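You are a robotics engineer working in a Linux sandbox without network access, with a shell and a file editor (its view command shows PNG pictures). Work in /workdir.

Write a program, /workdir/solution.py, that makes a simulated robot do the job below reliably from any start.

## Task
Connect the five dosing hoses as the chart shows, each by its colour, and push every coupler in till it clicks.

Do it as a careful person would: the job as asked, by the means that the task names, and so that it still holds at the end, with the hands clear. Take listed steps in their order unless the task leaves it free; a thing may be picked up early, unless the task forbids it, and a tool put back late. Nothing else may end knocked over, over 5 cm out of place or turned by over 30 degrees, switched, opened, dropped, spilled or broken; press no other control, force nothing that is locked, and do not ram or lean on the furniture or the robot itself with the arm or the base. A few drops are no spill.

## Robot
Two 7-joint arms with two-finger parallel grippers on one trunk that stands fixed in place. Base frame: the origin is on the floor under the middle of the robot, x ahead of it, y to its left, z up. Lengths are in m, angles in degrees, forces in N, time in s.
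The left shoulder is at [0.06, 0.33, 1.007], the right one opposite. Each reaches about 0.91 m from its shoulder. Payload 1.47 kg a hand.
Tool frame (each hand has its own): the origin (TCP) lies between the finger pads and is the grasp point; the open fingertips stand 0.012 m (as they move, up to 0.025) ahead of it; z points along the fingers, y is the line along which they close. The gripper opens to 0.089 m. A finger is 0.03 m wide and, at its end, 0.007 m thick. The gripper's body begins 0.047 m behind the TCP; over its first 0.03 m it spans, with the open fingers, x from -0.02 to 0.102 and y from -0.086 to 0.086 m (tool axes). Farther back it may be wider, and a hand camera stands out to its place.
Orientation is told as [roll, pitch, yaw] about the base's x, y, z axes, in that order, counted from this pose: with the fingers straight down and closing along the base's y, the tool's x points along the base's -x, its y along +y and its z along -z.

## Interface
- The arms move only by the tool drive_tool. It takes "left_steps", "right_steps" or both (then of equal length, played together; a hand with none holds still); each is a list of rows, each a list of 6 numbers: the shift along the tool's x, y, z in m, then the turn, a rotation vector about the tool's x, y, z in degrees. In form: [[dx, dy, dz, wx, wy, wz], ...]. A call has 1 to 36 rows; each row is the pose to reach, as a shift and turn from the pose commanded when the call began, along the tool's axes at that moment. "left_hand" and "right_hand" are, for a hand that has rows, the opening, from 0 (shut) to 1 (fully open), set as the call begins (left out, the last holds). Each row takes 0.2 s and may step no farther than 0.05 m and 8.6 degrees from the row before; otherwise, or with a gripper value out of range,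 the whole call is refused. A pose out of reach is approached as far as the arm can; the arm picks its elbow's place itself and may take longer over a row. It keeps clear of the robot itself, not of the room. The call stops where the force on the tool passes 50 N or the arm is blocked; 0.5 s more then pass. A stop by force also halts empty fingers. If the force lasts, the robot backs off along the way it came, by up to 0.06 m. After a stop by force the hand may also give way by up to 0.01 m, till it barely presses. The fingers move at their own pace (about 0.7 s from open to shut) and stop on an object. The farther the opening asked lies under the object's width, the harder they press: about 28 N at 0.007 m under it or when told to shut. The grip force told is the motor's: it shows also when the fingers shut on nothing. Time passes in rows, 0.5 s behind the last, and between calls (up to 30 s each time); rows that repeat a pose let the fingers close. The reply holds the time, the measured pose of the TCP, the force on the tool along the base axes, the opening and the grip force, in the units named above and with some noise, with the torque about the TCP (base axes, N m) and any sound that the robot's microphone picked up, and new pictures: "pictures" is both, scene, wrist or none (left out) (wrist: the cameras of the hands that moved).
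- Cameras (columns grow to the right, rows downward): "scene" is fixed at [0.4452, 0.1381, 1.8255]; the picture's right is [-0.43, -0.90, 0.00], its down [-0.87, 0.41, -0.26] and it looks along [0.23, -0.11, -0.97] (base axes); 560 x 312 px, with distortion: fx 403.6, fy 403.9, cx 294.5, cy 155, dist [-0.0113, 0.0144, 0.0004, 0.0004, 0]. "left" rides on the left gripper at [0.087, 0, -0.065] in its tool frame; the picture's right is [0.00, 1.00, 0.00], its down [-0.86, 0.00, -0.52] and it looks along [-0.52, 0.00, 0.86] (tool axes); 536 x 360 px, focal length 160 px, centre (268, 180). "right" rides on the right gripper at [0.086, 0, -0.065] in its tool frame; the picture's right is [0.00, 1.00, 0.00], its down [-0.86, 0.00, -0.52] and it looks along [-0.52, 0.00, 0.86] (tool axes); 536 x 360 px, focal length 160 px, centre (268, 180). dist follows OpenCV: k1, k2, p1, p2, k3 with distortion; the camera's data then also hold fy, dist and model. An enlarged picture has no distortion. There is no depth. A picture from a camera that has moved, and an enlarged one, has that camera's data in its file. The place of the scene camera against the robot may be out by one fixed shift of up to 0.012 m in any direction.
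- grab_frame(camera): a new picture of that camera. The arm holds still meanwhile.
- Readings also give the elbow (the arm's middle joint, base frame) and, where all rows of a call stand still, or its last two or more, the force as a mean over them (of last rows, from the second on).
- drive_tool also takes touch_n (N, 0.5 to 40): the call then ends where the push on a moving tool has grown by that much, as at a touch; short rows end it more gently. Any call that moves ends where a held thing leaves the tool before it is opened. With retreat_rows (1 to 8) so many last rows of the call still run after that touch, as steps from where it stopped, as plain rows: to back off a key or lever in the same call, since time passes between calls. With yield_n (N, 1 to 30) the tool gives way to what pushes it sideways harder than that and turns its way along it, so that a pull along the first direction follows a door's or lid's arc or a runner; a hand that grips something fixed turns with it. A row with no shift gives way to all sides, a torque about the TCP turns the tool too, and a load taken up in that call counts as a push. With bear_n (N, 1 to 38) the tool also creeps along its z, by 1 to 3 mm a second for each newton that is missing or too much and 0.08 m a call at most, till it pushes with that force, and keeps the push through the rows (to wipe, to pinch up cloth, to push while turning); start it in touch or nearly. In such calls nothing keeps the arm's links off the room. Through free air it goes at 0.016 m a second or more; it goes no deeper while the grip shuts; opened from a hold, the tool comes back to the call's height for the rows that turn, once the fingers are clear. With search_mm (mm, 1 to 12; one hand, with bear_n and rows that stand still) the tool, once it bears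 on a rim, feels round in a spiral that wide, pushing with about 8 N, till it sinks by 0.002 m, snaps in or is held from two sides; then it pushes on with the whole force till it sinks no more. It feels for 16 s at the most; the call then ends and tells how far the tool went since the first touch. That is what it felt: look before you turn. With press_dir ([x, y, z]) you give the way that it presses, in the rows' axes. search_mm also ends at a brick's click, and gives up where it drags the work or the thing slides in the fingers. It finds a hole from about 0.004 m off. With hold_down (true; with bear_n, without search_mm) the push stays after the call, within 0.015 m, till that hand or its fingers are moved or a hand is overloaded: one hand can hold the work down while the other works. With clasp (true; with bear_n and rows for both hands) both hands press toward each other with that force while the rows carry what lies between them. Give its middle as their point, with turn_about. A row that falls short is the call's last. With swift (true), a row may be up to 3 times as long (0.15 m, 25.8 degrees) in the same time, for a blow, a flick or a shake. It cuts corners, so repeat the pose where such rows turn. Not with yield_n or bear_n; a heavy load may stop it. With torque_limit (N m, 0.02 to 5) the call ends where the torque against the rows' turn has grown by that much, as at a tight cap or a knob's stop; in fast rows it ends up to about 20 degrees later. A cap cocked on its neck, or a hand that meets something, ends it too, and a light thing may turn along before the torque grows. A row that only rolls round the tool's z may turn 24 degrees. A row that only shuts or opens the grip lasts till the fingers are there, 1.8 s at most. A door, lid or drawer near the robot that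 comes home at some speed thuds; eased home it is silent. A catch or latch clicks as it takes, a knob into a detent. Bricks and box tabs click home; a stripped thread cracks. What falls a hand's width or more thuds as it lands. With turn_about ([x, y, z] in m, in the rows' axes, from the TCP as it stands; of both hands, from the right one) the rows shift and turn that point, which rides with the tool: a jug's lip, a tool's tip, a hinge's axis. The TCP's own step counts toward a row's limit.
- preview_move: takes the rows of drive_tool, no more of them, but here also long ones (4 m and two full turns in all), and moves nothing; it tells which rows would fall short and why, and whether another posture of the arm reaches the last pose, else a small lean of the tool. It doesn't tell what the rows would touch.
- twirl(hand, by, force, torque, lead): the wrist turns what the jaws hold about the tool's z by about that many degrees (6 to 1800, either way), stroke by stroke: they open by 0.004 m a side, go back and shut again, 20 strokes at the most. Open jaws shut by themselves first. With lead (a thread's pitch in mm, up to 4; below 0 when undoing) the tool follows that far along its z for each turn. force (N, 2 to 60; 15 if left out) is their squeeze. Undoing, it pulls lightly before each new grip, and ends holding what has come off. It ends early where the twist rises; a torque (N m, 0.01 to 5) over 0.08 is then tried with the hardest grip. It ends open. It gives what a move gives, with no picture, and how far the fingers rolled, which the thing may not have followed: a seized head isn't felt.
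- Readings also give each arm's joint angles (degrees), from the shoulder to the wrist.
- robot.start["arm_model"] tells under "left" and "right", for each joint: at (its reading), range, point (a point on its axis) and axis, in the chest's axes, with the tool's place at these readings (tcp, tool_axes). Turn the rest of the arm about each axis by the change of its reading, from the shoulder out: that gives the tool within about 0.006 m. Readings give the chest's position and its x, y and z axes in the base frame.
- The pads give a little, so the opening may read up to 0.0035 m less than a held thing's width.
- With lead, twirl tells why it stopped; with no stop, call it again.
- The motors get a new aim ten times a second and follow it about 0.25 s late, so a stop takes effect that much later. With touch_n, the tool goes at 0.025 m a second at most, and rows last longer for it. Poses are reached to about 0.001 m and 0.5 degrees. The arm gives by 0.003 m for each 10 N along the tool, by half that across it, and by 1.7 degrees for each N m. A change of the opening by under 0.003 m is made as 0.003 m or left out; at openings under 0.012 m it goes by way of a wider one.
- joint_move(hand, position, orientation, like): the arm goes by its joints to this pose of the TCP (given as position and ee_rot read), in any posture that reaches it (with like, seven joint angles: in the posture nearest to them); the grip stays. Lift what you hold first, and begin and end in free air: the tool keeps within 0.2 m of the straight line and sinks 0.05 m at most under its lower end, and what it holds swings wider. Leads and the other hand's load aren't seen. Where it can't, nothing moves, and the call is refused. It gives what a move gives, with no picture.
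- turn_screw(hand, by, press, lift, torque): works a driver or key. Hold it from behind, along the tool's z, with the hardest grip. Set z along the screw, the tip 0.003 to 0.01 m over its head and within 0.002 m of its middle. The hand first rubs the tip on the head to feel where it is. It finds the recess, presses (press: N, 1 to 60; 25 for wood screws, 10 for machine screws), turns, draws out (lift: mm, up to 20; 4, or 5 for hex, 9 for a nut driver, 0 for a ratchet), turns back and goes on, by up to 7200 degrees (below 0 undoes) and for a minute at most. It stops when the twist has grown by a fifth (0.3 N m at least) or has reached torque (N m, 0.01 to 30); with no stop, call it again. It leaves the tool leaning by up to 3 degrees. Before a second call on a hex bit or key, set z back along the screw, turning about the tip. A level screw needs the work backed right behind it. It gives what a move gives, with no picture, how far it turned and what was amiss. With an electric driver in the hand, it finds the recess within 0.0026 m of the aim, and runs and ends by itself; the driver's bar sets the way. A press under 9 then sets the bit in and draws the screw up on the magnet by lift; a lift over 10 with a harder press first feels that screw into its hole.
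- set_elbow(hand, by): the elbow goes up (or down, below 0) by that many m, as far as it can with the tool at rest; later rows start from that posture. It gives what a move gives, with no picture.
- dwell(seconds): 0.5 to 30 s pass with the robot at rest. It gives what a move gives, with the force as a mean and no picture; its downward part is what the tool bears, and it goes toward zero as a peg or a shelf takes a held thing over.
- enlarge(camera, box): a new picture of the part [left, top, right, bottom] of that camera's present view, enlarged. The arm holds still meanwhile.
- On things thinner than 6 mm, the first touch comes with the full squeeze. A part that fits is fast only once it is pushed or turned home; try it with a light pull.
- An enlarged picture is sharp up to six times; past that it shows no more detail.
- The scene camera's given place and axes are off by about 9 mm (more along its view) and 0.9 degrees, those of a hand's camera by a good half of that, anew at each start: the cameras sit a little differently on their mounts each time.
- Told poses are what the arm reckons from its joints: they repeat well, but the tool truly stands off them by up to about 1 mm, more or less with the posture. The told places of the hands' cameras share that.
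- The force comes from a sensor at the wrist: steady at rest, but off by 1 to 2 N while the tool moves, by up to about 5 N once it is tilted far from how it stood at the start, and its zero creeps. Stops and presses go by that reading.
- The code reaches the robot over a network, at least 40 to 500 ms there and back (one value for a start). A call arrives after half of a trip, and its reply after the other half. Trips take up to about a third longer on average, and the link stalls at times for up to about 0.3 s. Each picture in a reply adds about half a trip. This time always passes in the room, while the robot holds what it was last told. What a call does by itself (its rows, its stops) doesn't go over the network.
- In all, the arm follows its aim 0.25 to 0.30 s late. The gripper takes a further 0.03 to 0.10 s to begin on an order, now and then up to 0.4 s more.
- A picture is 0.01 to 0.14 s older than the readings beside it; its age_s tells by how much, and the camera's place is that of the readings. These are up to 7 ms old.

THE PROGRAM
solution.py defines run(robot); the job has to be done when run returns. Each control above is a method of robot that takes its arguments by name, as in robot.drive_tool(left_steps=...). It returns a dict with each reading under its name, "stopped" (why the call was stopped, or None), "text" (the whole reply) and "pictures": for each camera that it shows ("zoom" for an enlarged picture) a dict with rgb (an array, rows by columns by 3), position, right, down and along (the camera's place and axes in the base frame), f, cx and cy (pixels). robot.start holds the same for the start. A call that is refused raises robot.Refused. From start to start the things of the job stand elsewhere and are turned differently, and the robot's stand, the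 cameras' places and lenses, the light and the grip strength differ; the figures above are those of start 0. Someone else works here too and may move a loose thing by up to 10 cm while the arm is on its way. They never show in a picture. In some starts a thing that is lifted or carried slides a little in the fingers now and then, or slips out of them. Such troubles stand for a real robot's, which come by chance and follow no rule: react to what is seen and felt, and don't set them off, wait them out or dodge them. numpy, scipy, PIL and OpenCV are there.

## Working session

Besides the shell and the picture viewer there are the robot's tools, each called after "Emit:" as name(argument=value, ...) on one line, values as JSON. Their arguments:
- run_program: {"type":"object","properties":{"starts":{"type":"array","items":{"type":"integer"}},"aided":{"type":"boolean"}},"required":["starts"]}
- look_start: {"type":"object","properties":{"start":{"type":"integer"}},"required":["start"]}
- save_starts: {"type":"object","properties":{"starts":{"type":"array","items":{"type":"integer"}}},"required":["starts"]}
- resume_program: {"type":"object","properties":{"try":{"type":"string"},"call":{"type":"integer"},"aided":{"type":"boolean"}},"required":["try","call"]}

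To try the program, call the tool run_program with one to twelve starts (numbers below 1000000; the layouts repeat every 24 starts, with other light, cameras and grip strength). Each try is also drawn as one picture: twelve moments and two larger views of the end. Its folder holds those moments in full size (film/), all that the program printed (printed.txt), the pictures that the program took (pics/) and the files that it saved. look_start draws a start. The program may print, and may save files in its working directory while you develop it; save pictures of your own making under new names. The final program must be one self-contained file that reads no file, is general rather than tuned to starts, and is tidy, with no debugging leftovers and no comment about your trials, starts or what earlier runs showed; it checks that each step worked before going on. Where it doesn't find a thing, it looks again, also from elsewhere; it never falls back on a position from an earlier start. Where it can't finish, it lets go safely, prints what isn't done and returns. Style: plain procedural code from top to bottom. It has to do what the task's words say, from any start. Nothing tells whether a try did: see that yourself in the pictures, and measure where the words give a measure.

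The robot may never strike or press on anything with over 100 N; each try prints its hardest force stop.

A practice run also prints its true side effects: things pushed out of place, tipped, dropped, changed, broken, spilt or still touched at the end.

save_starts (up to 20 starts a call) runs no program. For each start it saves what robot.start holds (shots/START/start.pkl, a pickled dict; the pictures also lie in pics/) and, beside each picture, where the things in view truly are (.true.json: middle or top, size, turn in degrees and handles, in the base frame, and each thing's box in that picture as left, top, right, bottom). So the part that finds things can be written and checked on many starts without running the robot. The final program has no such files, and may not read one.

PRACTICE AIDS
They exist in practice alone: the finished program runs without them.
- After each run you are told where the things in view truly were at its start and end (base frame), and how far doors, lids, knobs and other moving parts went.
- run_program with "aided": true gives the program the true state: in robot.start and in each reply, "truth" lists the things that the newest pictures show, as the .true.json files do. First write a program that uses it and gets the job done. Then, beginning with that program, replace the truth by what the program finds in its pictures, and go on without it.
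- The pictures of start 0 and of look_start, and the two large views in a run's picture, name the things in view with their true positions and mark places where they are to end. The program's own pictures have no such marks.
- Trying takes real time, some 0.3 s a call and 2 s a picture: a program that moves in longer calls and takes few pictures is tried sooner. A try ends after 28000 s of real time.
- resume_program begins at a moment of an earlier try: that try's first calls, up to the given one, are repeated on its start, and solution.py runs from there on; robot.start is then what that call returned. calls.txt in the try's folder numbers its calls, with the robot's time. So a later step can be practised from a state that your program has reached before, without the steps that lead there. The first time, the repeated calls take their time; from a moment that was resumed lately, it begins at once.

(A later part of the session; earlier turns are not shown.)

```bash
cd /workdir && cat src/c_see.py
```

```text
# ---------------------------------------------------------------- pictures

def project(picture, points):
    offset = np.asarray(points, float) - picture['position']
    depth = np.maximum(offset @ picture['along'], 1e-3)
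    return np.stack([picture['cx'] - 0.5 + picture['f'] * (offset @ picture['right']) / depth,
                     picture['cy'] - 0.5 + picture['f'] * (offset @ picture['down']) / depth], -1)


def rays(picture, pixels):
    """Directions through pixels, each one metre deep along the view."""
    slopes = (np.asarray(pixels, float) + 0.5 - [picture['cx'], picture['cy']]) / picture['f']
    return picture['along'] + slopes[..., :1] * picture['right'] + slopes[..., 1:] * picture['down']


def on_level(picture, pixels, height):
    ray = rays(picture, pixels)
    return picture['position'] + ray * (height - picture['position'][2]) / np.minimum(ray[..., 2:], -1e-3)


def sample(image, pixels):
    """Values of an image at pixels, zero outside of it."""
    return ndimage.map_coordinates(image, [pixels[..., 1], pixels[..., 0]], order=1, output=np.float32)


def in_view(picture, point, margin=5):
    size = np.array(picture['rgb'].shape[1::-1])
    return bool(np.all(np.abs(project(picture, point) - size / 2) < size / 2 - margin))


def remounted(picture, offset):
    """The picture with its camera shifted and turned on its mount."""
    axes = np.column_stack([picture['right'], picture['down'], picture['along']])
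    right, down, along = (axes @ Rot.from_rotvec(offset[3:]).as_matrix()).T
    return dict(picture, position=picture['position'] + axes @ offset[:3], right=right, down=down, along=along)


def rejointed(picture, offsets):
    """The picture with each joint of its arm turned by a small angle."""
    points, axes = picture['joints']
    rot = Rot.from_rotvec(offsets @ axes).as_matrix()
    return dict(picture, position=picture['position'] + offsets @ np.cross(axes, picture['position'] - points),
                **{key: rot @ picture[key] for key in ('right', 'down', 'along')})


def colour_cast(rgb):
    pixels = rgb[::4, ::4].reshape(-1, 3).astype(np.float32) + 1
    greys = pixels[(pixels.max(1) > 110) & (pixels.max(1) < 246) & (pixels.min(1) > 0.75 * pixels.max(1))]
    return np.median(greys / greys.mean(1, keepdims=True), 0) if len(greys) > 100 else np.ones(3, np.float32)


def wide_picture(hand, corrected=True):
    picture = dict(S['robot'].grab_frame(camera=hand)['pictures'][hand], hand=hand)
    S['cast'][hand] = picture['cast'] = colour_cast(picture['rgb'])
    S['lens'][hand] = picture, tool_pose(hand)
    picture['joints'] = [part[0] for part in forward(hand, S['now'][hand + '_joint angles'])[2:]]
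    return remounted(picture, S['mount'][hand]) if corrected else picture


def close_picture(hand, point, zoom):
    """An enlarged picture around a point in the room."""
    last, (old_place, old_frame) = S['lens'][hand]
    place, frame = tool_pose(hand)
    column, row = project(remounted(last, S['mount'][hand]), old_place + old_frame @ frame.T @ (point - place))
    height, width = last['rgb'].shape[:2]
    left = int(np.clip(column - width / zoom / 2, 0, width - width / zoom))
    top = int(np.clip(row - height / zoom / 2, 0, height - height / zoom))
    reply = S['robot'].enlarge(camera=hand, box=[left, top, left + int(width / zoom), top + int(height / zoom)])
    return remounted(dict(reply['pictures']['zoom'], hand=hand, cast=S['cast'][hand]), S['mount'][hand])


def colour_mask(picture, hues):
    if 'hsv' not in picture:
        balanced = cv2.GaussianBlur(picture['rgb'] / (255 * picture['cast']), (0, 0), 0.6).astype(np.float32)
        picture['hsv'] = cv2.cvtColor(balanced, cv2.COLOR_RGB2HSV)
    hue, saturation, value = np.moveaxis(picture['hsv'], 2, 0)
    return ((hue - hues[0]) % 360 < hues[1] - hues[0]) & (saturation > 0.29) & (saturation * value > 0.05)


def patch(picture, point, size=200, grain=0.0005):
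    """The picture redrawn as if its camera looked straight at a point, with a fixed size of pixel there."""
    along = unit(point - picture['position'])
    right = unit(np.cross(picture['down'], along))
    view = dict(position=picture['position'], along=along, right=right, down=np.cross(along, right), cx=size / 2,
                cy=size / 2, f=np.linalg.norm(point - picture['position']) / grain, grain=grain, cast=picture['cast'])
    pixels = project(picture, view['position'] + rays(view, np.moveaxis(np.mgrid[:size, :size][::-1], 0, 2)))
    return dict(view, rgb=cv2.remap(picture['rgb'], pixels.astype(np.float32), None, cv2.INTER_CUBIC))


# ---------------------------------------------------------------- sockets

def socket_pixels(picture, height, low, high):
    """Pixels and scores of small dark or glinting discs on a level, between two corners on it."""
    xs, ys = np.meshgrid(np.arange(low[0], high[0], 0.001), np.arange(low[1], high[1], 0.001), indexing='ij')
    pixels = project(picture, np.stack([xs, ys, np.full_like(xs, height)], -1)).astype(np.float32)
    grey = cv2.remap(picture['rgb'], pixels, None, cv2.INTER_CUBIC).max(2).astype(np.float32)
    core, soft = cv2.GaussianBlur(grey, (0, 0), 1.4), cv2.GaussianBlur(grey, (0, 0), 0.8)
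    ring = np.stack([np.roll(soft, np.round(7 * np.array([np.cos(t), np.sin(t)])).astype(int), (0, 1))
                     for t in np.arange(12) * np.pi / 6])
    darkest, usual, brightest = ring.min(0), np.median(ring, 0), ring.max(0)
    contrast = np.maximum(darkest - core, core - brightest) - 0.3 * (brightest - darkest)
    score = contrast / (np.maximum(usual, core) + 25)
    peaks = (score == ndimage.maximum_filter(score, 9)) & (score > 0.12)
    di, dj = np.mgrid[-6:7, -6:7]
    found = []
    for i, j in np.argwhere(peaks[8:-8, 8:-8]) + 8:
        share = (grey[i - 6:i + 7, j - 6:j + 7] - usual[i, j]) / (core[i, j] - usual[i, j])
        weight = np.clip(share - 0.35, 0, 0.5) * (di ** 2 + dj ** 2 <= 36) + 1e-9
        shift = 0.001 * np.array([(weight * di).sum(), (weight * dj).sum()]) / weight.sum()
        spot = np.array([xs[i, j] + shift[0], ys[i, j] + shift[1], height])
        if angle_between(picture['position'] - spot, Z) < 60:
            found.append([*project(picture, spot), score[i, j]])
    return np.reshape(found, (-1, 3))


def likely_foot(pictures, spots):
    """The place of the water point's foot that most of the spots in the pictures vote for, or None."""
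    best = (0, None)
    for height in np.arange(0.70, 0.785, 0.01):
        feet = np.vstack([on_level(picture, pixels, height + socket[2]) - socket
                          for picture, pixels in zip(pictures, spots) for socket in FIXED_SOCKETS])
        votes = [np.exp(-np.sum((feet - foot) ** 2, 1) / 0.009 ** 2).sum() for foot in feet]
        if votes and max(votes) > best[0]:
            best = max(votes), feet[np.argmax(votes)]
    return best[1]


def fit_station(pictures, spots, foot, mounts):
    """Moves the row of sockets, the cameras on their mounts and the joints till the sockets fall on spots."""
    def unpack(values):
        mounts, offsets = {'left': values[4:10], 'right': values[17:23]}, {'left': values[10:17], 'right': values[23:]}
        views = [rejointed(remounted(view, mounts[view['hand']]), offsets[view['hand']]) for view in pictures]
        return values[:3] + FIXED_SOCKETS @ turn(Z, np.degrees(values[3])).T, mounts, views

    def misses(values):
        sockets, _, views = unpack(values)
        seen = np.ravel([(project(views[k], sockets[i]) - pixel) / 0.3 for k, i, pixel in sights])
        return np.r_[np.sign(seen) * np.sqrt(2 * np.hypot(1, seen) - 2), values[3:] / spread]

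    spread = np.r_[0.005, np.tile([0.005, 0.005, 0.008] + [0.007] * 3 + [0.001] * 7, 2)]
    values = np.r_[foot, 0, mounts['left'], np.zeros(7), mounts['right'], np.zeros(7)]
    for tolerance in (0.016, 0.008, 0.004, 0.002):
        sockets, _, views = unpack(values)
        sights = []
        for k, i in np.ndindex(len(views), len(sockets)):
            gaps = np.linalg.norm(on_level(views[k], spots[k], sockets[i, 2]) - sockets[i], axis=1)
            if len(gaps) and gaps.min() < tolerance:
                sights.append((k, i, spots[k][gaps.argmin()]))
        result = least_squares(misses, values, x_scale=0.001, ftol=1e-4, max_nfev=30)
        values = result.x
    sockets, mounts, _ = unpack(values)
    return dict(foot=values[:3], sockets=sockets, mounts=mounts, sights=sights, merit=4 * len(sights) - result.cost,
                plausible=np.abs(values[3:] / spread).max() < 4)


def locate_station(pictures):
    """Finds the row of fixed sockets in uncorrected pictures, and with it how the last one's camera sits."""
    spots = [socket_pixels(picture, 0.8, (0.6, -0.7), (0.9, 0.45))[:, :2] for picture in pictures]
    hand, fits = pictures[-1]['hand'], []
    for shift in (0.0, -0.012, 0.012):
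        mounts = dict(S['mount'], **{hand: np.r_[0, 0, shift, 0, 0, 0]})
        foot = likely_foot([remounted(picture, mounts[picture['hand']]) for picture in pictures], spots)
        if foot is None:
            return False
        fits.append(fit_station(pictures, spots, foot, mounts))
    best = max(fits, key=lambda fit: fit['merit'])
    seen_by = np.bincount([k for k, _, _ in best['sights']], minlength=len(pictures))
    good_views = sum(picture['hand'] == hand and count >= 2 for picture, count in zip(pictures, seen_by))
    if not best['plausible'] or len({i for _, i, _ in best['sights']}) < 7 or good_views < 3:
        return False
    S['foot'], S['sockets'][2:], S['mount'] = best['foot'], best['sockets'], best['mounts']
    return True


def can_socket(picture, index):
    """The socket in the white cap of a can, or None."""
    height, foot = S['foot'][2] + CAN_HEIGHT, S['foot']
    paint = colour_mask(picture, CAN_HUES[index]).astype(np.float32)
    white = (picture['hsv'][..., 1] < 0.22).astype(np.float32) * (picture['hsv'][..., 2] > 0.35)
    circle = turn(Z, np.arange(0, 360, 15.0)) @ X
    best = (0.0, None)
    for *pixel, score in socket_pixels(picture, height, foot[:2] + [-0.2, 0.45], foot[:2] + [0.25, 1.0]):
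        spot = on_level(picture, pixel, height)
        cap = sample(white, project(picture, spot + 0.015 * circle)).mean()
        can = sample(paint, project(picture, spot + 0.036 * circle - 0.022 * Z)).mean()
        if cap > 0.8 and can > 0.4 and score > best[0]:
            best = score, spot
    return best[1]


# ---------------------------------------------------------------- the chart

def chart_headings(picture):
    """For the largest blue patches ahead, one of which heads the chart: the pixel under it and its width."""
    blue = colour_mask(picture, HUES['blue'])[:len(picture['rgb']) // 2].astype(np.uint8)
    patches = cv2.connectedComponentsWithStats(cv2.morphologyEx(blue, cv2.MORPH_CLOSE, np.ones((3, 3))))[2][1:]
    return [((left + width / 2, top + width / 2), width)
            for left, top, width, _, _ in sorted(patches, key=lambda stats: -stats[4])[:2] if width > 40]


def read_chart(picture):
    """For each colour its two sockets, counted from the left: the chart's lines as they leave the row of terminals."""
    labels = sum((k + 1) * colour_mask(picture, hues).astype(np.uint8) for k, hues in enumerate(HUES.values()))
    height, width = labels.shape
    votes = {}
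    for slope in np.arange(-0.4, 0.4, 0.012):
        sheared = cv2.warpAffine(labels, np.array([[1, 0, 0], [-slope, 1, slope * width / 2]]), (width, height),
                                 flags=cv2.INTER_NEAREST)
        for row in sheared[np.all([(sheared == k + 1).any(1) for k in range(len(HUES))], 0)]:
            edges = np.flatnonzero(np.diff(row, prepend=0, append=0))
            strokes = [(row[a], (a + b) / 2) for a, b in zip(edges[:-1], edges[1:]) if row[a] and 2 <= b - a <= 12]
            for k in range(len(strokes) - 9):
                colours, columns = zip(*strokes[k:k + 10])
                gaps = np.diff(columns)
                if all(colours.count(c) == 2 for c in colours) and gaps.max() < 2 * gaps.min():
                    votes[colours] = votes.get(colours, 0) + 1
    order = max(votes, key=votes.get, default=None)
    if order is None or votes[order] < max(4, 0.8 * sum(votes.values())):
        return None
    return {colour: [i for i, c in enumerate(order) if c == k + 1] for k, colour in enumerate(HUES)}


# ---------------------------------------------------------------- couplers

def ring(radius, along, count=6):
    angles = np.arange(count) * 2 * np.pi / count
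    return np.column_stack([radius * np.cos(angles), radius * np.sin(angles), np.full(count, along)])


BODY = np.vstack([ring(radius, along) for along, radius in HEXAGON])
FERRULE = np.vstack([ring(0.005, BODY_BACK, 8), ring(0.0045, FERRULE_END, 8)])
NOSE = np.vstack([ring(0.0038, BODY_FRONT, 8), ring(0.0038, NOSE_END, 8)])
HOSE_STUB = np.vstack([ring(0.003, FERRULE_END, 8), ring(0.003, FERRULE_END - 0.016, 8)])


def axes_along(axis):
    """Axes for a coupler, the last toward its nose."""
    across = unit(np.cross(Z + 1e-6 * X, axis))
    return np.column_stack([np.cross(across, axis), across, axis])


def coupler_patch(picture, centre, colour):
    view = patch(picture, centre)
    mask = cv2.morphologyEx(colour_mask(view, HUES[colour]).astype(np.uint8), cv2.MORPH_CLOSE, np.ones((3, 3)))
    inside, outside = (cv2.distanceTransform(m, cv2.DIST_L2, 5) for m in (mask, 1 - mask))
    depth = np.clip(inside - outside + 0.5 - mask, -30, 30) * view['grain']
    return dict(view, mask=mask > 0, depth=cv2.GaussianBlur(depth, (0, 0), 1))


def silhouette(view, centre, axes, parts):
    """An image of convex parts of a coupler, painted in the given order with the given values."""
    image = np.zeros(view['mask'].shape, np.uint8)
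    for corners, value in parts:
        outline = cv2.convexHull(np.round(8 * project(view, centre + corners @ axes.T)).astype(np.int32))
        cv2.fillConvexPoly(image, outline, value, shift=3)
    return image


def likeness(view, centre, axes):
    """How well a coupler so placed explains the colour in and just around its outline, from 0 to 1."""
    parts = [(NOSE, 0), (BODY, 1), (FERRULE, 0), (HOSE_STUB, 1)]
    drawn = silhouette(view, centre, axes, parts if axes[:, 2] @ view['along'] > 0 else parts[::-1])
    around = cv2.dilate(drawn, np.ones((15, 15), np.uint8)) > 0
    return (view['mask'] & (drawn > 0)).sum() / max(1, ((view['mask'] & around) | (drawn > 0)).sum())


def outline_points(view, centre, axes):
    """Points of the hexagon, in its own axes, that lie on its free outline."""
    hull = BODY[cv2.convexHull(project(view, centre + BODY @ axes.T).astype(np.float32), returnPoints=False)[:, 0]]
    points = np.vstack([np.linspace(a, b, 2 + int(np.linalg.norm(b - a) / 0.004))[:-1]
                        for a, b in zip(hull, np.roll(hull, -1, 0))])
    behind = axes[:, 2] @ view['along'] > 0
    cover = silhouette(view, centre, axes, [(FERRULE, 1), (HOSE_STUB, 1)] if behind else [(NOSE, 1), (HOSE_STUB, 1)])
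    return points[sample(cv2.dilate(cover, np.ones((3, 3), np.uint8)), project(view, centre + points @ axes.T)) < 0.5]


def placed(centre, axes, **more):
    return dict(centre=centre, axes=axes, axis=axes[:, 2], **more)


def fit_outline(views, centre, axis):
    """Moves a coupler till its outline lies on the edge of its colour."""
    def moved(values):
        return centre + values[:3], Rot.from_rotvec(values[3:]).as_matrix() @ axes_along(axis)

    def misses(values):
        place, turned = moved(values)
        edges = np.concatenate([sample(view['depth'], project(view, place + points @ turned.T))
                                for view, points in zip(views, outlines)]) / 0.0006
        return np.r_[np.sign(edges) * np.sqrt(np.log1p(edges ** 2)), values[:3] / 0.01, values[3:] / 0.7]

    def slopes(values):
        return np.column_stack([(misses(values + step) - misses(values - step)) / (2 * step.sum())
                                for step in np.diag([1e-4] * 3 + [6e-3] * 3)])

    values = np.zeros(6)
    for _ in range(3):
        outlines = [outline_points(view, *moved(values)) for view in views]
        values = least_squares(misses, values, slopes, x_scale=[0.001] * 3 + [0.06] * 3, max_nfev=8).x
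    return placed(*moved(values), match=np.mean([likeness(view, *moved(values)) for view in views]))


@lru_cache
def edge_marks():
    """Points on the edges of a coupler, in its own axes, and the way the edge runs at each."""
    rims = [*BODY.reshape(4, 6, 3)[1:], *(ring(radius, along, 14) for along, radius in ROUND_RIMS)]
    lines = [*zip(BODY[:12], BODY[6:18]), *(line for rim in rims for line in zip(rim, np.roll(rim, 1, 0)))]
    marks = [(point, unit(b - a)) for a, b in lines
             for point in np.linspace(a, b, 3 + 2 * int(np.linalg.norm(b - a) / 0.0028))[1::2]]
    return np.transpose(marks, (1, 0, 2))


def visible_marks(view, centre, axes):
    """The marks that the coupler itself does not hide."""
    points, ways = edge_marks()
    sights = points + np.geomspace(0.0005, 0.035, 14)[:, None, None] * unit((view['position'] - centre) @ axes - points)
    to_flats = np.abs(sights[..., :2] @ ring(CORNER_RADIUS / FLAT_RADIUS, 0, 12)[1:6:2, :2].T).max(-1)
    on_hexagon = (sights[..., 2] > BODY_BACK) & (sights[..., 2] < BODY_FRONT)
    outward = np.where(on_hexagon, to_flats, np.linalg.norm(sights[..., :2], axis=-1))
    seen = (outward > np.interp(sights[..., 2], *PROFILE.T) - 0.00005).all(0)
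    return points[seen], ways[seen]


def edge_image(view):
    """For each pixel the direction of its edge as a tensor, faint edges made as strong as sharp ones."""
    image = np.log(cv2.GaussianBlur(view['rgb'].astype(np.float32), (0, 0), 1) + 25)
    across, down = (cv2.Sobel(image, -1, *way, scale=1 / 8) for way in ((1, 0), (0, 1)))
    tensor = np.dstack([(down * down).sum(2), -2 * (across * down).sum(2), (across * across).sum(2)])
    return tensor / (cv2.dilate(tensor[..., 0] + tensor[..., 2], np.ones((5, 5))) + 0.008 ** 2)[..., None]


def edge_support(view, image, centres, axes):
    """For rows of like poses, how much of the coupler's edges lies on edges of the picture."""
    points, ways = visible_marks(view, centres.mean(0), axes.mean(0))
    points, ways = centres[:, None] + points @ axes.transpose(0, 2, 1), ways @ axes.transpose(0, 2, 1)
    pixels = project(view, points)
    dx, dy = np.moveaxis(project(view, points + view['grain'] * ways) - pixels, 2, 0)
    tensor, length = cv2.remap(image, pixels.astype(np.float32), None, cv2.INTER_LINEAR), np.hypot(dx, dy) + 1e-6
    along = tensor[..., 0] * dx * dx + tensor[..., 1] * dx * dy + tensor[..., 2] * dy * dy
    return (along / length - 0.15 * length).sum(1)


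def fit_edges(pictures, colour, coupler, trust_axes, shifts, turns):
    """Moves a coupler till its edges lie on those in the pictures; shifts and turns tell how far it may well be off."""
    views = [patch(picture, coupler['centre'], 260, 0.0003) for picture in pictures]
    images = [edge_image(view) for view in views]
    stages = [[cv2.GaussianBlur(image, (0, 0), blur) for image in images] for blur in np.geomspace(1.5, 0.4, 8)]
    random, fits = np.random.default_rng(len(S['tried'])), []
    for roll in range(0, 60, 10):
        values = random.normal(size=(2000, 7)) * random.choice([1, 1, 2], (2000, 1))
        for stage in stages:
            centres = coupler['centre'] + values[:, :3] * shifts @ trust_axes.T
            axes = (Rot.from_rotvec(values[:, 3:6] * turns @ trust_axes.T, degrees=True).as_matrix()
                    @ coupler['axes'] @ turn(Z, roll + 3 * values[:, 6]))
            merits = sum(edge_support(view, image, centres, axes) for view, image in zip(views, stage))
            merits = (merits - 0.1 * (values[:, :6] ** 2).sum(1)) / len(views)
            order = np.argsort(-merits)[:10]
            scatter = random.multivariate_normal(np.zeros(7), 0.3 * np.cov(values[order].T) + 0.003 * np.eye(7), 110)
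            values = np.vstack([values[order], np.tile(values[order], (11, 1)) + scatter])
        top = order[:5]
        fits.append(placed(centres[top].mean(0), Rot.from_matrix(axes[top]).mean().as_matrix(), edges=merits.max()))
    best = max(fits, key=lambda fit: fit['edges'])
    views = [coupler_patch(picture, best['centre'], colour) for picture in pictures]
    return dict(best, match=np.mean([likeness(view, best['centre'], best['axes']) for view in views]))


def certainty(fit):
    """How well edges and colour together bear a fit out: about 1.7 for a coupler in plain view, under 1 for none."""
    return fit['edges'] / 40 + fit['match']


def outline_fits(pictures, colour, centre):
    """Rough poses of a coupler of this colour near a point, from pictures taken at different places, the best first."""
    views = [coupler_patch(picture, centre, colour) for picture in pictures]
    steps = np.arange(150) + 0.5
    heights = 1 - 2 * steps / len(steps)
    ways = np.column_stack([*(np.sqrt(1 - heights ** 2) * [np.cos(2.4 * steps), np.sin(2.4 * steps)]), heights])
    scores = np.array([sum(likeness(view, centre + 0.003 * way, axes_along(way)) for view in views) for way in ways])
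    first = ways[scores.argmax()]
    second = ways[np.where(angle_between(ways, first) > 50, scores, 0).argmax()]
    fits = [fit_outline(views, centre + 0.003 * way, way) for way in (first, second)]
    return sorted(fits, key=lambda fit: -fit['match'])


def measure_coupler(pictures, colour, centre):
    """The pose of a coupler of this colour near a point, from enlarged pictures."""
    rough = outline_fits(pictures, colour, centre)
    fits = [fit_edges(pictures, colour, fit, np.eye(3), [0.0008] * 3, [3.5] * 3) for fit in rough
            if fit['match'] > max(0.5, rough[0]['match'] - 0.12)]
    return max(fits, key=lambda fit: fit['edges'], default=dict(rough[0], edges=0))


def thick_spots(picture, colour):
    """Pixels where this colour is thicker than a hose and thinner than a can, with half the thickness in pixels."""
    mask = cv2.resize(colour_mask(picture, HUES[colour]).astype(np.uint8), None, fx=2, fy=2)
    thickness = cv2.distanceTransform(cv2.morphologyEx(mask, cv2.MORPH_CLOSE, np.ones((3, 3))), cv2.DIST_L2, 5) / 2
    expected = FLAT_RADIUS * picture['f'] / (picture['position'][2] - S['foot'][2])
    smooth = cv2.GaussianBlur(thickness ** 2, (0, 0), 1.6 * expected)
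    peaks = (smooth == cv2.dilate(smooth, np.ones((int(4 * expected),) * 2))) & (smooth > 0)
    peaks = np.argwhere(peaks & (thickness > 0.3 * expected) & (thickness < 3 * expected))
    return (peaks[:, ::-1] - 0.5) / 2, thickness[peaks[:, 0], peaks[:, 1]]


def could_be_loose(point):
    low, high = S['foot'] + TABLE
    return (np.all(point > low - [0.08, 0.06, 0.05]) and np.all(point < high + [-0.2, 0.02, 0.22])
            and box_distance(point, fixture_boxes()) > 0.002
            and all(np.linalg.norm(point - S['sockets'][i] - 0.016 * Z) > 0.014 for i in S['plugged']))


def coupler_spots(pictures, colour, wanted):
    """Wanted places where pictures from at least two sides show a lump of this colour, the best seen first."""
    spots = [(k, ray, half / picture['f']) for k, picture in enumerate(pictures)
             for pixels, halves in [thick_spots(picture, colour)] for ray, half in zip(rays(picture, pixels), halves)]
    crossings = []
    for n, (k, ray, half) in enumerate(spots):
        for j, other, other_half in spots[:n]:
            if j != k and 12 < angle_between(ray, other) < 110:
                eye, other_eye = pictures[k]['position'], pictures[j]['position']
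                depths = np.linalg.lstsq(np.column_stack([ray, -other]), other_eye - eye, rcond=None)[0]
                a, b, radii = eye + depths[0] * ray, other_eye + depths[1] * other, depths * [half, other_half]
                if np.linalg.norm(a - b) < 0.007 and 0.0048 < radii.min() and radii.max() < 0.014:
                    crossings.append((a + b) / 2)
    crossings = np.reshape([point for point in crossings if wanted(point)], (-1, 3))
    found = []
    while len(crossings):
        close = np.linalg.norm(crossings[:, None] - crossings, axis=2) < 0.01
        found.append(np.median(crossings[close[close.sum(1).argmax()]], 0))
        crossings = crossings[np.linalg.norm(crossings - found[-1], axis=1) > 0.02]
    return found
```

```bash
cd /workdir && cat src/d_task.py
```

```text
# ---------------------------------------------------------------- looking round

def survey_station():
    """Each hand looks at the sockets from several sides, till the row is found and its camera is checked against it."""
    pictures = []
    for hand in ('right', 'left'):
        use(hand)
        side = SIDE[hand]
        middle = S['foot'][1] + 0.57 if hand == 'left' else -0.2
        for shift in (0.0, 0.1, -0.1, None):
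            if shift is None:
                raise RuntimeError('the sockets of the dosing station were not found')
            for x, y, z, pitch, roll in ((0.62, -0.06, 1.0, 0, -95), (0.62, -0.02, 1.0, 0, 85),
                                         (0.66, -0.03, 1.02, 25, 0), (0.6, -0.06, 0.96, 72, 0)):
                place = np.array([x, middle + side * (y + shift), z])
                travel(hand, place, facing(hand, place, pitch) @ turn(Z, -side * roll))
                pictures.append(wide_picture(hand, corrected=False))
            if locate_station(pictures):
                break
        if hand == 'right':
            survey_chart()
    return [remounted(picture, S['mount'][picture['hand']]) for picture in pictures]


def survey_chart():
    for y, back in ((0.32, 0.13), (0.42, 0.15), (0.2, 0.15), (0.32, 0.2)):
        place = S['foot'] + [-back, y, 0.24]
        travel('right', place, facing('right', place, 72))
        picture = wide_picture('right')
        for pixel, width in chart_headings(picture):
            zoom = max(1, 0.8 * picture['rgb'].shape[1] / width)
            S['chart'] = read_chart(close_picture('right', picture['position'] + rays(picture, pixel), zoom))
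            if S['chart']:
                return
    raise RuntimeError('the chart could not be read')


def survey_cans(indices):
    """Finds the sockets of these cans, each in two pictures that agree; returns the pictures."""
    use('left')
    pictures, seen = [], {index: [] for index in indices}
    for x, y in ((-0.1, 0.74), (-0.17, 0.72), (-0.12, 0.62), (-0.12, 0.84), (-0.21, 0.8), (-0.06, 0.7), (-0.06, 0.82)):
        place = S['foot'] + [x, y, 0.30]
        travel('left', place, facing('left', place, 25))
        pictures.append(wide_picture('left'))
        for index in list(seen):
            spot = can_socket(pictures[-1], index)
            if spot is None:
                continue
            seen[index].append(spot)
            alike = [other for other in seen[index] if np.linalg.norm(spot - other) < 0.004]
            if len(alike) > 1:
                S['sockets'][index] = np.mean(alike, 0)
                del seen[index]
        if not seen:
            return pictures
    raise RuntimeError('the socket of a can was not found')


def lying_ends(pictures, colour):
    """The places of the couplers of a hose that lies on the table, from left to right."""
    level = S['foot'][2] + FLAT_RADIUS
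    lying = coupler_spots(pictures, colour, lambda point: could_be_loose(point) and abs(point[2] - level) < 0.008)
    ends = lying[:1] + [spot for spot in lying if np.linalg.norm(spot - lying[0]) > 0.15][:1]
    return sorted(ends, key=lambda spot: -spot[1])


def survey_hoses(pictures):
    """Notes for each socket roughly where the coupler lies that belongs there, and the length of each hose."""
    for colour, pair in S['chart'].items():
        ends = lying_ends(pictures, colour)
        for y in (0.75, 0.4, 0.05):
            if len(ends) < 2:
                point = S['foot'] + [-0.07, y, 0.02]
                pictures = pictures + look_at(handier(point), point, TOP_VIEWS)[0]
                ends = lying_ends(pictures, colour)
        S['length'][colour] = np.linalg.norm(ends[0] - ends[1]) - 0.046 if len(ends) == 2 else 0.3
        ends = ends or S['sockets'][pair] * [1, 1, 0] + [-0.1, 0, S['foot'][2]]
        S['guess'].update(zip(pair, (ends[0], ends[-1])))


def handier(*points):
    """The hand that has less far to reach."""
    def reach(hand):
        return np.linalg.norm(np.subtract(points, S['chest'] + S['arm_model'][hand]['point'][0]), axis=1).max()
    return min(SIDE, key=reach)


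def vantage(hand, point, back, aside, up, pitch):
    """Takes the hand to a clear place in front of a point, from where its camera looks down at it."""
    start = np.array([min(point[0] - back, S['foot'][0] - 0.07), point[1] + aside, max(point[2], S['foot'][2]) + up])
    places = start + np.outer(np.arange(12), 0.02 * Z)
    frames = np.array([facing(hand, place, pitch) for place in places])
    good = (inverse(hand, places, frames)[1] < 0.6) & (np.min(hand_clearance(places, frames, PICK_GAP), 0) > 0.04)
    travel(hand, places[good.argmax()], frames[good.argmax()])


def look_at(hand, point, views):
    """Wide and enlarged pictures of a place from several sides."""
    use(hand)
    wide, close = [], []
    for view in views:
        vantage(hand, point, *view)
        wide.append(wide_picture(hand))
        close.append(close_picture(hand, point, 3.5))
    return wide, close


def find_coupler(hand, colour, guess):
    """Looks for a loose coupler near a guess, then along the table; returns its pose and the wide pictures of it."""
    stations = [S['foot'] + [-0.07, y, 0.02] for y in np.arange(0.03, 0.9, 0.2)]
    stations.sort(key=lambda station: abs(station[1] - guess[1]))
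    looks, aims, finds = [(hand, guess, FRONT_VIEWS), (hand, guess, TOP_VIEWS)], [guess], []
    while (looks or stations and not finds) and not any(sure > 1.35 for sure, _, _ in finds):
        hand, point, views = looks.pop(0) if looks else (handier(stations[0]), stations.pop(0), TOP_VIEWS)
        wide, close = look_at(hand, point, views)
        for spot in sorted(coupler_spots(wide, colour, could_be_loose), key=lambda p: np.linalg.norm(p - point))[:8]:
            near = np.linalg.norm(spot - point) < 0.08 and all(in_view(picture, spot, 60) for picture in close)
            coupler = measure_coupler(close, colour, spot) if near else outline_fits(wide, colour, spot)[0]
            if near and certainty(coupler) > 1.2 and could_be_loose(coupler['centre']):
                finds.append((certainty(coupler), settled(coupler), wide))
                if certainty(coupler) > 1.35:
                    break
            if coupler['match'] > 0.55 and len(aims) < 6 and np.linalg.norm(spot - aims, axis=1).min() > 0.03:
                aims.append(spot)
                hand = hand if abs(spot[1] - point[1]) < 0.15 else handier(spot)
                looks[:0] = [(hand, spot, FRONT_VIEWS), (hand, spot, TOP_VIEWS)]
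                break
    if not finds:
        raise RuntimeError('no loose %s coupler was found' % colour)
    return max(finds, key=lambda find: find[0])[1:]


def locate_end(colour, index):
    """The pose of the coupler for a socket, which may stand in it already, and wide pictures of it."""
    guess, socket = S['guess'][index], S['sockets'][index]
    if np.linalg.norm(guess - socket - BODY_FRONT * Z) < 0.004:
        wide, close = look_at(handier(socket), guess, FRONT_VIEWS)
        coupler = fit_edges(close, colour, placed(guess, axes_along(-Z)), np.eye(3), [0.0008] * 3, [1] * 3)
        if certainty(coupler) > 1.15:
            return coupler, wide
    return find_coupler(handier(guess, socket), colour, guess)


def settled(coupler):
    """A coupler that is seen to lie on the table lies level, and on a flat of its hexagon at the lowest."""
    centre, lowest = coupler['centre'], S['foot'][2] + FLAT_RADIUS
    if abs(coupler['axis'][2]) > 0.1 or centre[2] > lowest + 0.002:
        return coupler
    levelling = Rot.align_vectors([unit(coupler['axis'] * [1, 1, 0])], [coupler['axis']])[0].as_matrix()
    return dict(coupler, **placed(np.r_[centre[:2], max(centre[2], lowest)], levelling @ coupler['axes']))


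def seen_seated(pictures, index):
    """Whether the pictures show the coupler standing in its socket; a can may have been moved with it."""
    def in_socket(point):
        offset = point - S['sockets'][index] - BODY_FRONT * Z
        return np.linalg.norm(offset[:2]) < (0.12 if index < len(CAN_HUES) else 0.007) and -0.006 < offset[2] < 0.012
    return bool(coupler_spots(pictures, S['plugged'][index], in_socket))


def strike_off(index):
    """Counts a plugged coupler as loose again."""
    del S['plugged'][index]
    S['guess'][index] = S['sockets'][index] + BODY_FRONT * Z


def inspect_sockets():
    """Looks at every plugged socket again and strikes off those whose coupler is not there.

    A coupler hardly shows against a can of its own colour, so there the socket must be seen to be empty."""
    pictures = []
    for index in sorted(S['plugged'], reverse=True):
        socket = S['sockets'][index]
        for views in ((0.19, -0.06, 0.03, 45), (0.17, 0.06, 0.06, 35)), FRONT_VIEWS:
            if not seen_seated(pictures, index):
                pictures = look_at(handier(socket), socket, views)[0]
        empty = index >= len(CAN_HUES) or any(can_socket(picture, index) is not None for picture in pictures)
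        if empty and not seen_seated(pictures, index):
            strike_off(index)
```

```bash
cd /workdir && cat src/e_act.py
```

```text
# ---------------------------------------------------------------- taking a coupler

def crowding(points, pictures, colour):
    """For rows of points, how many lie on a hose or coupler of another colour in every picture."""
    others = [np.any([colour_mask(picture, hues) for other, hues in HUES.items() if other != colour], 0)
              for picture in pictures]
    hits = [sample(np.float32(mask), project(picture, points)) for mask, picture in zip(others, pictures)]
    return np.min(hits, 0).sum(-1)


def grip_place(coupler, frames, depth, offset):
    return coupler['centre'] - offset * coupler['axis'] - (FINGER_END - depth) * frames[..., 2]


def plan_grip(hand, coupler, pictures, colour, lean_costs, offset):
    """The best grip that far behind a coupler's middle: tool axes, how far the fingertips pass its axis, a cost."""
    centre, axis = coupler['centre'], coupler['axis']
    sides = turn(axis, np.arange(0, 360, 5)) @ axes_along(axis)[:, 0]
    options = [(grip_frame(axis, side, lean), lean) for side in sides[sides[:, 2] > -0.25] for lean in lean_costs]
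    frames, leans = (np.array(column) for column in zip(*options))
    depths, rooms = np.full(len(frames), np.nan), np.zeros(len(frames))
    for depth in np.arange(0.009, -0.0025 if offset == GRIP_OFFSET else 0.0065, -0.001):
        todo = np.flatnonzero(np.isnan(depths))
        places = grip_place(coupler, frames[todo], depth, offset)
        table, things = hand_clearance(places, frames[todo], PICK_GAP)
        things = np.minimum(things, hand_clearance(places - 0.03 * frames[todo, :, 2], frames[todo], PICK_GAP)[1])
        fits = (table > 0.0002) & (things > 0.002)
        depths[todo[fits]], rooms[todo[fits]] = depth, things[fits]
    if np.isnan(depths).all():
        return dict(cost=np.inf)
    frames, leans, rooms, depths = (values[np.isfinite(depths)] for values in (frames, leans, rooms, depths))
    places = grip_place(coupler, frames, depths[:, None], offset)
    joints, strain = inverse(hand, places, frames)
    strain = np.maximum(strain, inverse(hand, places - 0.05 * frames[:, :, 2], frames)[1])
    swept = lattice([-0.014, 0, 0.014], [-0.018, -0.012, 0.012, 0.018], [0.023, 0.018, 0.01, 0, -0.015, -0.03])
    in_way = crowding(places[:, None] + swept @ frames.transpose(0, 2, 1), pictures, colour)
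    swing = np.array([swing_between(frame, grip_frame(-Z, -X, lean)) for frame, lean in zip(frames, leans)])
    costs = (strain + [lean_costs[lean] for lean in leans] + 2.5 * (1 - depths / 0.009) ** 2
             + np.clip(1 - rooms / 0.008, 0, 1) + np.sqrt(0.5 * in_way) + swing / 250
             + 0.5 * (np.abs(joints[:, 5]) < 12) + np.clip(1 - forearm_clearance(hand, joints) / 0.015, 0, None) * 6)
    for place, frame in S['tried']:
        costs += (np.linalg.norm(place - centre) < 0.01) * (angle_between(frames[:, :, 2], frame[:, 2]) < 10)
    best = costs.argmin()
    return dict(hand=hand, frame=frames[best], depth=depths[best], offset=offset, cost=costs[best])


def seen_from(pose, coupler):
    place, frame = pose
    return placed(frame.T @ (coupler['centre'] - place), frame.T @ coupler['axes'])


def held_coupler(hand):
    """The held coupler's pose in the room."""
    (place, frame), held = tool_pose(hand), S['held'][hand]
    return placed(place + frame @ held['centre'], frame @ held['axes'])


def fit_held(picture, colour, coupler, frame):
    """The pose of a coupler between the fingers, where it may have slid or tipped."""
    def fit(start):
        return fit_edges([picture], colour, start, frame, [0.002, 0.0008, 0.002], [1.2, 4, 2])
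    fits = [fit(placed(coupler['centre'], turn(frame[:, 1], tip) @ coupler['axes'])) for tip in (0, -9, 9)]
    fits.append(fit(max(fits, key=lambda fit: fit['edges'])))
    return max(fits, key=lambda fit: fit['edges'])


def check_hold(hand, colour):
    """Feels that the coupler is still between the fingers and sees how it sits there."""
    if not 0.013 < S['now'][hand + '_finger_gap'] < 0.0205:
        raise RuntimeError('the %s coupler is not between the fingers' % colour)
    coupler, pose = held_coupler(hand), tool_pose(hand)
    coupler = fit_held(close_picture(hand, coupler['centre'], 4), colour, coupler, pose[1])
    if coupler['edges'] < 15 or coupler['match'] < 0.3:
        raise RuntimeError('the %s coupler does not sit in the fingers as it should' % colour)
    S['held'][hand] = seen_from(pose, coupler)


def fingers_short(held):
    """How far the fingers end short of the front of the hexagon."""
    return (held['centre'] - [-0.015, 0, FINGER_END]) @ held['axis'] + BODY_FRONT


def well_held(held, depth):
    """Whether the fingers pass the coupler's axis by that much and leave its nose free to go all the way in."""
    passed = (FINGER_END * Z - held['centre']) @ np.cross(Y, held['axis'])
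    return passed > depth and 0.0005 < fingers_short(held) < 0.02 and -0.09 < held['axis'][2] < 0.65


def take(grip, colour, coupler, least_depth):
    """Shuts the fingers on the hexagon of a coupler, or on the hose behind it."""
    hand, frame = grip['hand'], grip['frame']
    S['tried'].append((coupler['centre'], frame))
    use(hand)
    if abs(S['now'][hand + '_finger_gap'] - PICK_GAP) > 0.002:
        set_gap(hand, PICK_GAP)
    ready = grip_place(coupler, frame, grip['depth'], grip['offset']) - 0.05 * frame[:, 2]
    travel(hand, ready, frame)
    picture = close_picture(hand, coupler['centre'], 3)
    again = settled(fit_edges([picture], colour, coupler, np.eye(3), [0.001, 0.001, 0.0005], [1, 1, 1]))
    if certainty(again) < 1.15:
        raise RuntimeError('the %s coupler no longer lies where it was' % colour)
    place = grip_place(again, frame, grip['depth'], grip['offset'])
    glide(hand, place - 0.022 * frame[:, 2], frame)
    glide(hand, place + 0.002 * frame[:, 2], frame, stride=0.003, touch_n=3)
    if grip['depth'] + (tool_pose(hand)[0] - place) @ frame[:, 2] < least_depth:
        glide(hand, ready)
        raise RuntimeError('the fingers met something beside the %s coupler' % colour)
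    if not (0.014 if grip['offset'] == GRIP_OFFSET else 0.0015) < set_gap(hand, 0) < 0.0205:
        let_go(hand)
        raise RuntimeError('the fingers missed the %s coupler' % colour)
    S['held'][hand] = seen_from(tool_pose(hand), again)
    S['held'][hand]['centre'][1] = 0


def lift(hand, height):
    if glide(hand, tool_pose(hand)[0] + height * Z, stride=0.004, touch_n=20)['stopped']:
        raise RuntimeError('the coupler did not come up with the fingers')


def let_go(hand):
    set_gap(hand, RELEASE_GAP)
    S['held'].pop(hand, None)
    place, frame = tool_pose(hand)
    glide(hand, place - 0.04 * frame[:, 2] + 0.005 * Z, stride=0.02)


def lay_pose(hand, colour, pictures, axis, y, way):
    """A clear spot of the table's front at or beyond that y, and the tool's pose to leave the coupler there."""
    held, (low, high) = S['held'][hand], S['foot'][1] + TABLE[:, 1] + [0.04, -0.07]
    rest, y = S['foot'][2] + FLAT_RADIUS + (NOSE_END - FLAT_RADIUS) * abs(axis[2]), np.clip(y, low, high)
    spots = np.array([[S['foot'][0] - back, along, rest] for back in np.arange(0.075, 0.17, 0.005)
                      for along in np.unique(np.clip(y + way * np.arange(-0.04, 0.121, 0.02), low, high))])
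    from_above = np.tile(grip_frame(axis, Z - 0.1 * X, 5), (len(spots), 1, 1))
    next_places = grip_place(dict(centre=spots, axis=axis), from_above, 0.005, GRIP_OFFSET)
    next_room = hand_clearance(next_places, from_above, PICK_GAP)[1]
    around = lattice(np.arange(-0.024, 0.025, 0.004), np.arange(-0.024, 0.025, 0.004), [S['foot'][2] + 0.004 - rest])
    spot_costs = (np.abs(spots[:, 1] - y) / 0.05 + np.sqrt(crowding(spots[:, None] + around, pictures, colour))
                  + np.clip(1 - next_room / 0.008, 0, None) * 2)
    order = np.argsort(spot_costs)[:60]
    spots, spot_costs, options = spots[order], spot_costs[order], []
    for frame in turn(axis, np.arange(-90, 91, 10)) @ holding_frame(held, axis, 0.01 * X - Z):
        places, frames = spots - frame @ held['centre'], np.tile(frame, (len(spots), 1, 1))
        raised = np.clip(0.028 - headroom(places, frames), 0, None)
        places[:, 2] += raised
        joints, strain = inverse(hand, places, frames)
        room = np.minimum(hand_clearance(places, frames, RELEASE_GAP)[1], forearm_clearance(hand, joints))
        costs = (spot_costs + strain + np.clip(1 - room / 0.008, 0, None) + 50 * (room < 0.002) + 60 * raised
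                 + 2 * abs(frame[2, 1]) + swing_between(tool_pose(hand)[1], frame) / 100)
        options.append((costs.min(), spots[costs.argmin()], places[costs.argmin()], frame))
    return min(options, key=lambda option: option[0])[1:]


def put_down(hand, colour, index, pictures, draw):
    """Lays the held coupler down. A loose hose is drawn after it rather than pushed, a plugged one is left slack."""
    (taken, frame), centre, other = S['tried'][-1], held_coupler(hand)['centre'], sum(S['chart'][colour]) - index
    axis = frame @ S['held'][hand]['axis']
    if other in S['plugged']:
        way, y = np.sign(S['sockets'][other, 1] - taken[1]), taken[1]
    else:
        way = np.sign(taken[1] - S['guess'][other][1])
        axis, y = unit(axis * [1, 1, 0] + 0.3 * way * Y), centre[1] + draw * way
    spot, place, frame = lay_pose(hand, colour, pictures, axis, y, way)
    glide(hand, tool_pose(hand)[0] + 0.7 * draw * Z - max(0, centre[0] - S['foot'][0] + 0.08) * X, stride=0.02)
    travel(hand, place + 0.03 * Z, frame, stray=0.04)
    glide(hand, place - 0.006 * Z, stride=0.003, touch_n=3)
    let_go(hand)
    S['guess'][index] = spot


# ---------------------------------------------------------------- plugging it in

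def plug_frame(hand, socket, held):
    """Tool axes that set a held coupler upright in a socket, from the front where the arm has room, and their cost."""
    headings = np.arange(-45, 46, 5.0)
    frames = turn(Z, headings) @ holding_frame(held, -Z, X)
    places = socket + BODY_FRONT * Z - frames @ held['centre']
    joints, strain = inverse(hand, places, frames)
    room = np.min(hand_clearance(places + 0.012 * Z, frames, RELEASE_GAP), 0)
    costs = (strain + 0.4 * (headings / 45) ** 2 + np.clip(1 - room / 0.015, 0, None) * 3
             + np.clip(1 - forearm_clearance(hand, joints) / 0.03, 0, None) ** 2 * 8)
    return frames[costs.argmin()], costs.min()


def plugging_leans(hand, coupler, socket):
    """Leans of the fingers with which this hand could plug the coupler in, and what each costs.

    A coupler that its hose holds up tips back between the fingers as it is lifted."""
    tip = 5 if coupler['axis'][2] < -0.2 else 0
    costs = {}
    for lean in (3 + tip, 10, 16, 22, 28):
        axis = turn(Y, lean - tip) @ -X
        cost = plug_frame(hand, socket, dict(centre=GRIP_OFFSET * axis + 0.018 * Z, axis=axis))[1]
        if cost < 4:
            costs[lean] = cost + abs(lean - tip - 10) / 30
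    return costs


def carry(hand, index, upright, slant):
    """Takes the held coupler low along the front of the station, sets it nearly upright, and stops short of its socket.

    It slants toward its hose and toward the front, so that a free end swings out over the open table."""
    socket, held, start, now = S['sockets'][index], S['held'][hand], held_coupler(hand), tool_pose(hand)
    side = np.sign(start['centre'][1] - socket[1] - 0.2 * start['axis'][1])
    slanted = turn(unit([0.87 * np.sign(start['axis'][1]), -0.5, 0]), slant) @ upright
    height = NOSE_END + (0.022 if index < len(CAN_HUES) else 0.012)
    options = [(socket + [-back, aside * side, height], frame, 15 * (back - 0.05) + 0.8 * (aside < 0) + extra)
               for aside in (0.06, -0.06) for back in (0.05, 0.07) for frame, extra in ((slanted, 0), (upright, 1.5))]
    stops, frames, costs = (np.array(column) for column in zip(*options))
    joints, strain = inverse(hand, stops - frames @ held['centre'], frames)
    best = (costs + strain + np.clip(1 - arm_clearance(hand, joints, PICK_GAP) / 0.015, 0, None) * 3).argmin()
    stop, frame = stops[best], frames[best]
    lane = np.array([np.clip(start['centre'][0], socket[0] - 0.13, socket[0] - 0.07), *stop[1:]])
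    frames = np.array([between(now, (now[0], frame), share)[1] for share in (0.65, 0.5, 0.35, 0.8)])
    places = lane - frames @ held['centre']
    best = (inverse(hand, places, frames)[1] + [0, 0.2, 0.4, 0.4]).argmin()
    travel(hand, places[best], frames[best], stray=0.03)
    travel(hand, stop - frame @ held['centre'], frame, stray=0.02)
    if np.linalg.norm(S['now'][hand + '_ft_force']) > 12:
        raise RuntimeError('the hose is caught')


def sight_socket(hand, index):
    """The socket's place as seen from where the hand waits; None if its can has been moved, which is noted."""
    known, on_can = S['sockets'][index], index < len(CAN_HUES)
    picture = close_picture(hand, known, 2.5)
    ways = unit(rays(picture, socket_pixels(picture, known[2], known[:2] - 0.02, known[:2] + 0.02)[:, :2]))
    spots = picture['position'] + ways * (ways @ (known - picture['position']))[:, None]
    misses = np.linalg.norm(spots - known, axis=1)
    if np.any(misses < (0.004 if on_can else 0.008)):
        return spots[misses.argmin()]
    spot = can_socket(wide_picture(hand), index) if on_can else None
    if spot is None or np.linalg.norm(spot - known) < 0.004:
        return known.copy()
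    S['sockets'][index] = spot
    return None


def set_nose(hand, socket):
    """Brings the nose to the socket along the camera's line of sight, the one way in which its place is least sure.

    Returns the upward force that the wrist read just before the touch."""
    held = S['held'][hand]
    frame, tip = plug_frame(hand, socket, held)[0], held['centre'] + NOSE_END * held['axis']
    picture, pose = S['lens'][hand]
    sight = frame @ (tip - pose[1].T @ (picture['position'] - pose[0]))
    place, way = socket - frame @ tip, sight / -sight[2]
    glide(hand, place - 0.009 * way, frame, stride=0.02)
    idle = S['now'][hand + '_ft_force'][2]
    glide(hand, place + 0.003 * way, frame, stride=0.0015, touch_n=2.5)
    return idle


def clicked(reply):
    return any(line.startswith('heard') and ('snap' in line or 'click' in line) for line in reply['text'].split('\n'))


def push(hand, force, stride):
    """Pushes straight down till that force is reached; true if the coupler was heard to click."""
    return clicked(glide(hand, tool_pose(hand)[0] - 35 * stride * Z, stride=stride, touch_n=force))


def nose_depth(hand, socket):
    return socket[2] + NOSE_END - held_coupler(hand)['centre'][2]


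def find_hole(hand, socket, width):
    """Lets the nose down into the socket, feeling round for it if the nose stands on the rim; true if it clicked."""
    rim = max(nose_depth(hand, socket), 0)
    heard = push(hand, 7, 0.0015)
    if nose_depth(hand, socket) > rim + 0.0018:
        return heard
    return clicked(note(S['robot'].drive_tool(**{hand + '_steps': [[0.0] * 6] * 3}, bear_n=10, search_mm=width,
                                              press_dir=(tool_pose(hand)[1].T @ -Z).tolist())))


def grip_higher(hand, socket):
    """Opens the fingers, so that a coupler that binds rights itself, and makes good what they have slid down it."""
    set_gap(hand, 0.022)
    glide(hand, tool_pose(hand)[0] + max(0.003, nose_depth(hand, socket) - 0.011) * Z)
    if set_gap(hand, 0) < 0.013:
        raise RuntimeError('the coupler has fallen out of the socket')


def press_home(hand, socket, heard):
    """Pushes a coupler whose nose is in the socket till it has clicked and is seated; true if it clicked."""
    if not heard and nose_depth(hand, socket) < 0.003:
        return False
    if push(hand, 25, 0.0015) or heard:
        return True
    for _ in range(2):
        if nose_depth(hand, socket) < 0.007 or np.linalg.norm((held_coupler(hand)['centre'] - socket)[:2]) > 0.006:
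            return False
        grip_higher(hand, socket)
        if push(hand, 32, 0.0015):
            grip_higher(hand, socket)
            push(hand, 25, 0.0015)
            return True
    return False


def holds(hand, idle):
    """Tries the coupler with a light pull, unless the hand pulls on it already."""
    start, pull = tool_pose(hand)[0], max(0.0, idle - S['now'][hand + '_ft_force'][2])
    if pull > 2.5:
        return True
    reply = glide(hand, start + 0.02 * Z, stride=0.001, touch_n=4 - pull)
    return bool(reply['stopped']) and tool_pose(hand)[0][2] - start[2] < 0.003


def plug_in(hand, colour, index):
    for _ in range(3):
        frame, cost = plug_frame(hand, S['sockets'][index], S['held'][hand])
        if cost > 6:
            raise RuntimeError('the %s arm has no room at the socket with this grip' % hand)
        carry(hand, index, frame, 12 if len(open_sockets(colour)) == 2 else 0)
        socket = sight_socket(hand, index)
        if socket is not None:
            break
    else:
        raise RuntimeError('the can does not stay in its place')
    for width in (5, 7, 10):
        check_hold(hand, colour)
        if not well_held(S['held'][hand], -0.002):
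            raise RuntimeError('the %s coupler has slid in the fingers' % colour)
        idle = set_nose(hand, socket)
        if press_home(hand, socket, find_hole(hand, socket, width)) and holds(hand, idle):
            S['plugged'][index] = colour
            S['sockets'][index, :2] = (socket[:2] + held_coupler(hand)['centre'][:2]) / 2
            return let_go(hand)
        lift(hand, max(0.002, nose_depth(hand, socket) + 0.012))
    raise RuntimeError('the %s coupler did not click in' % colour)
```

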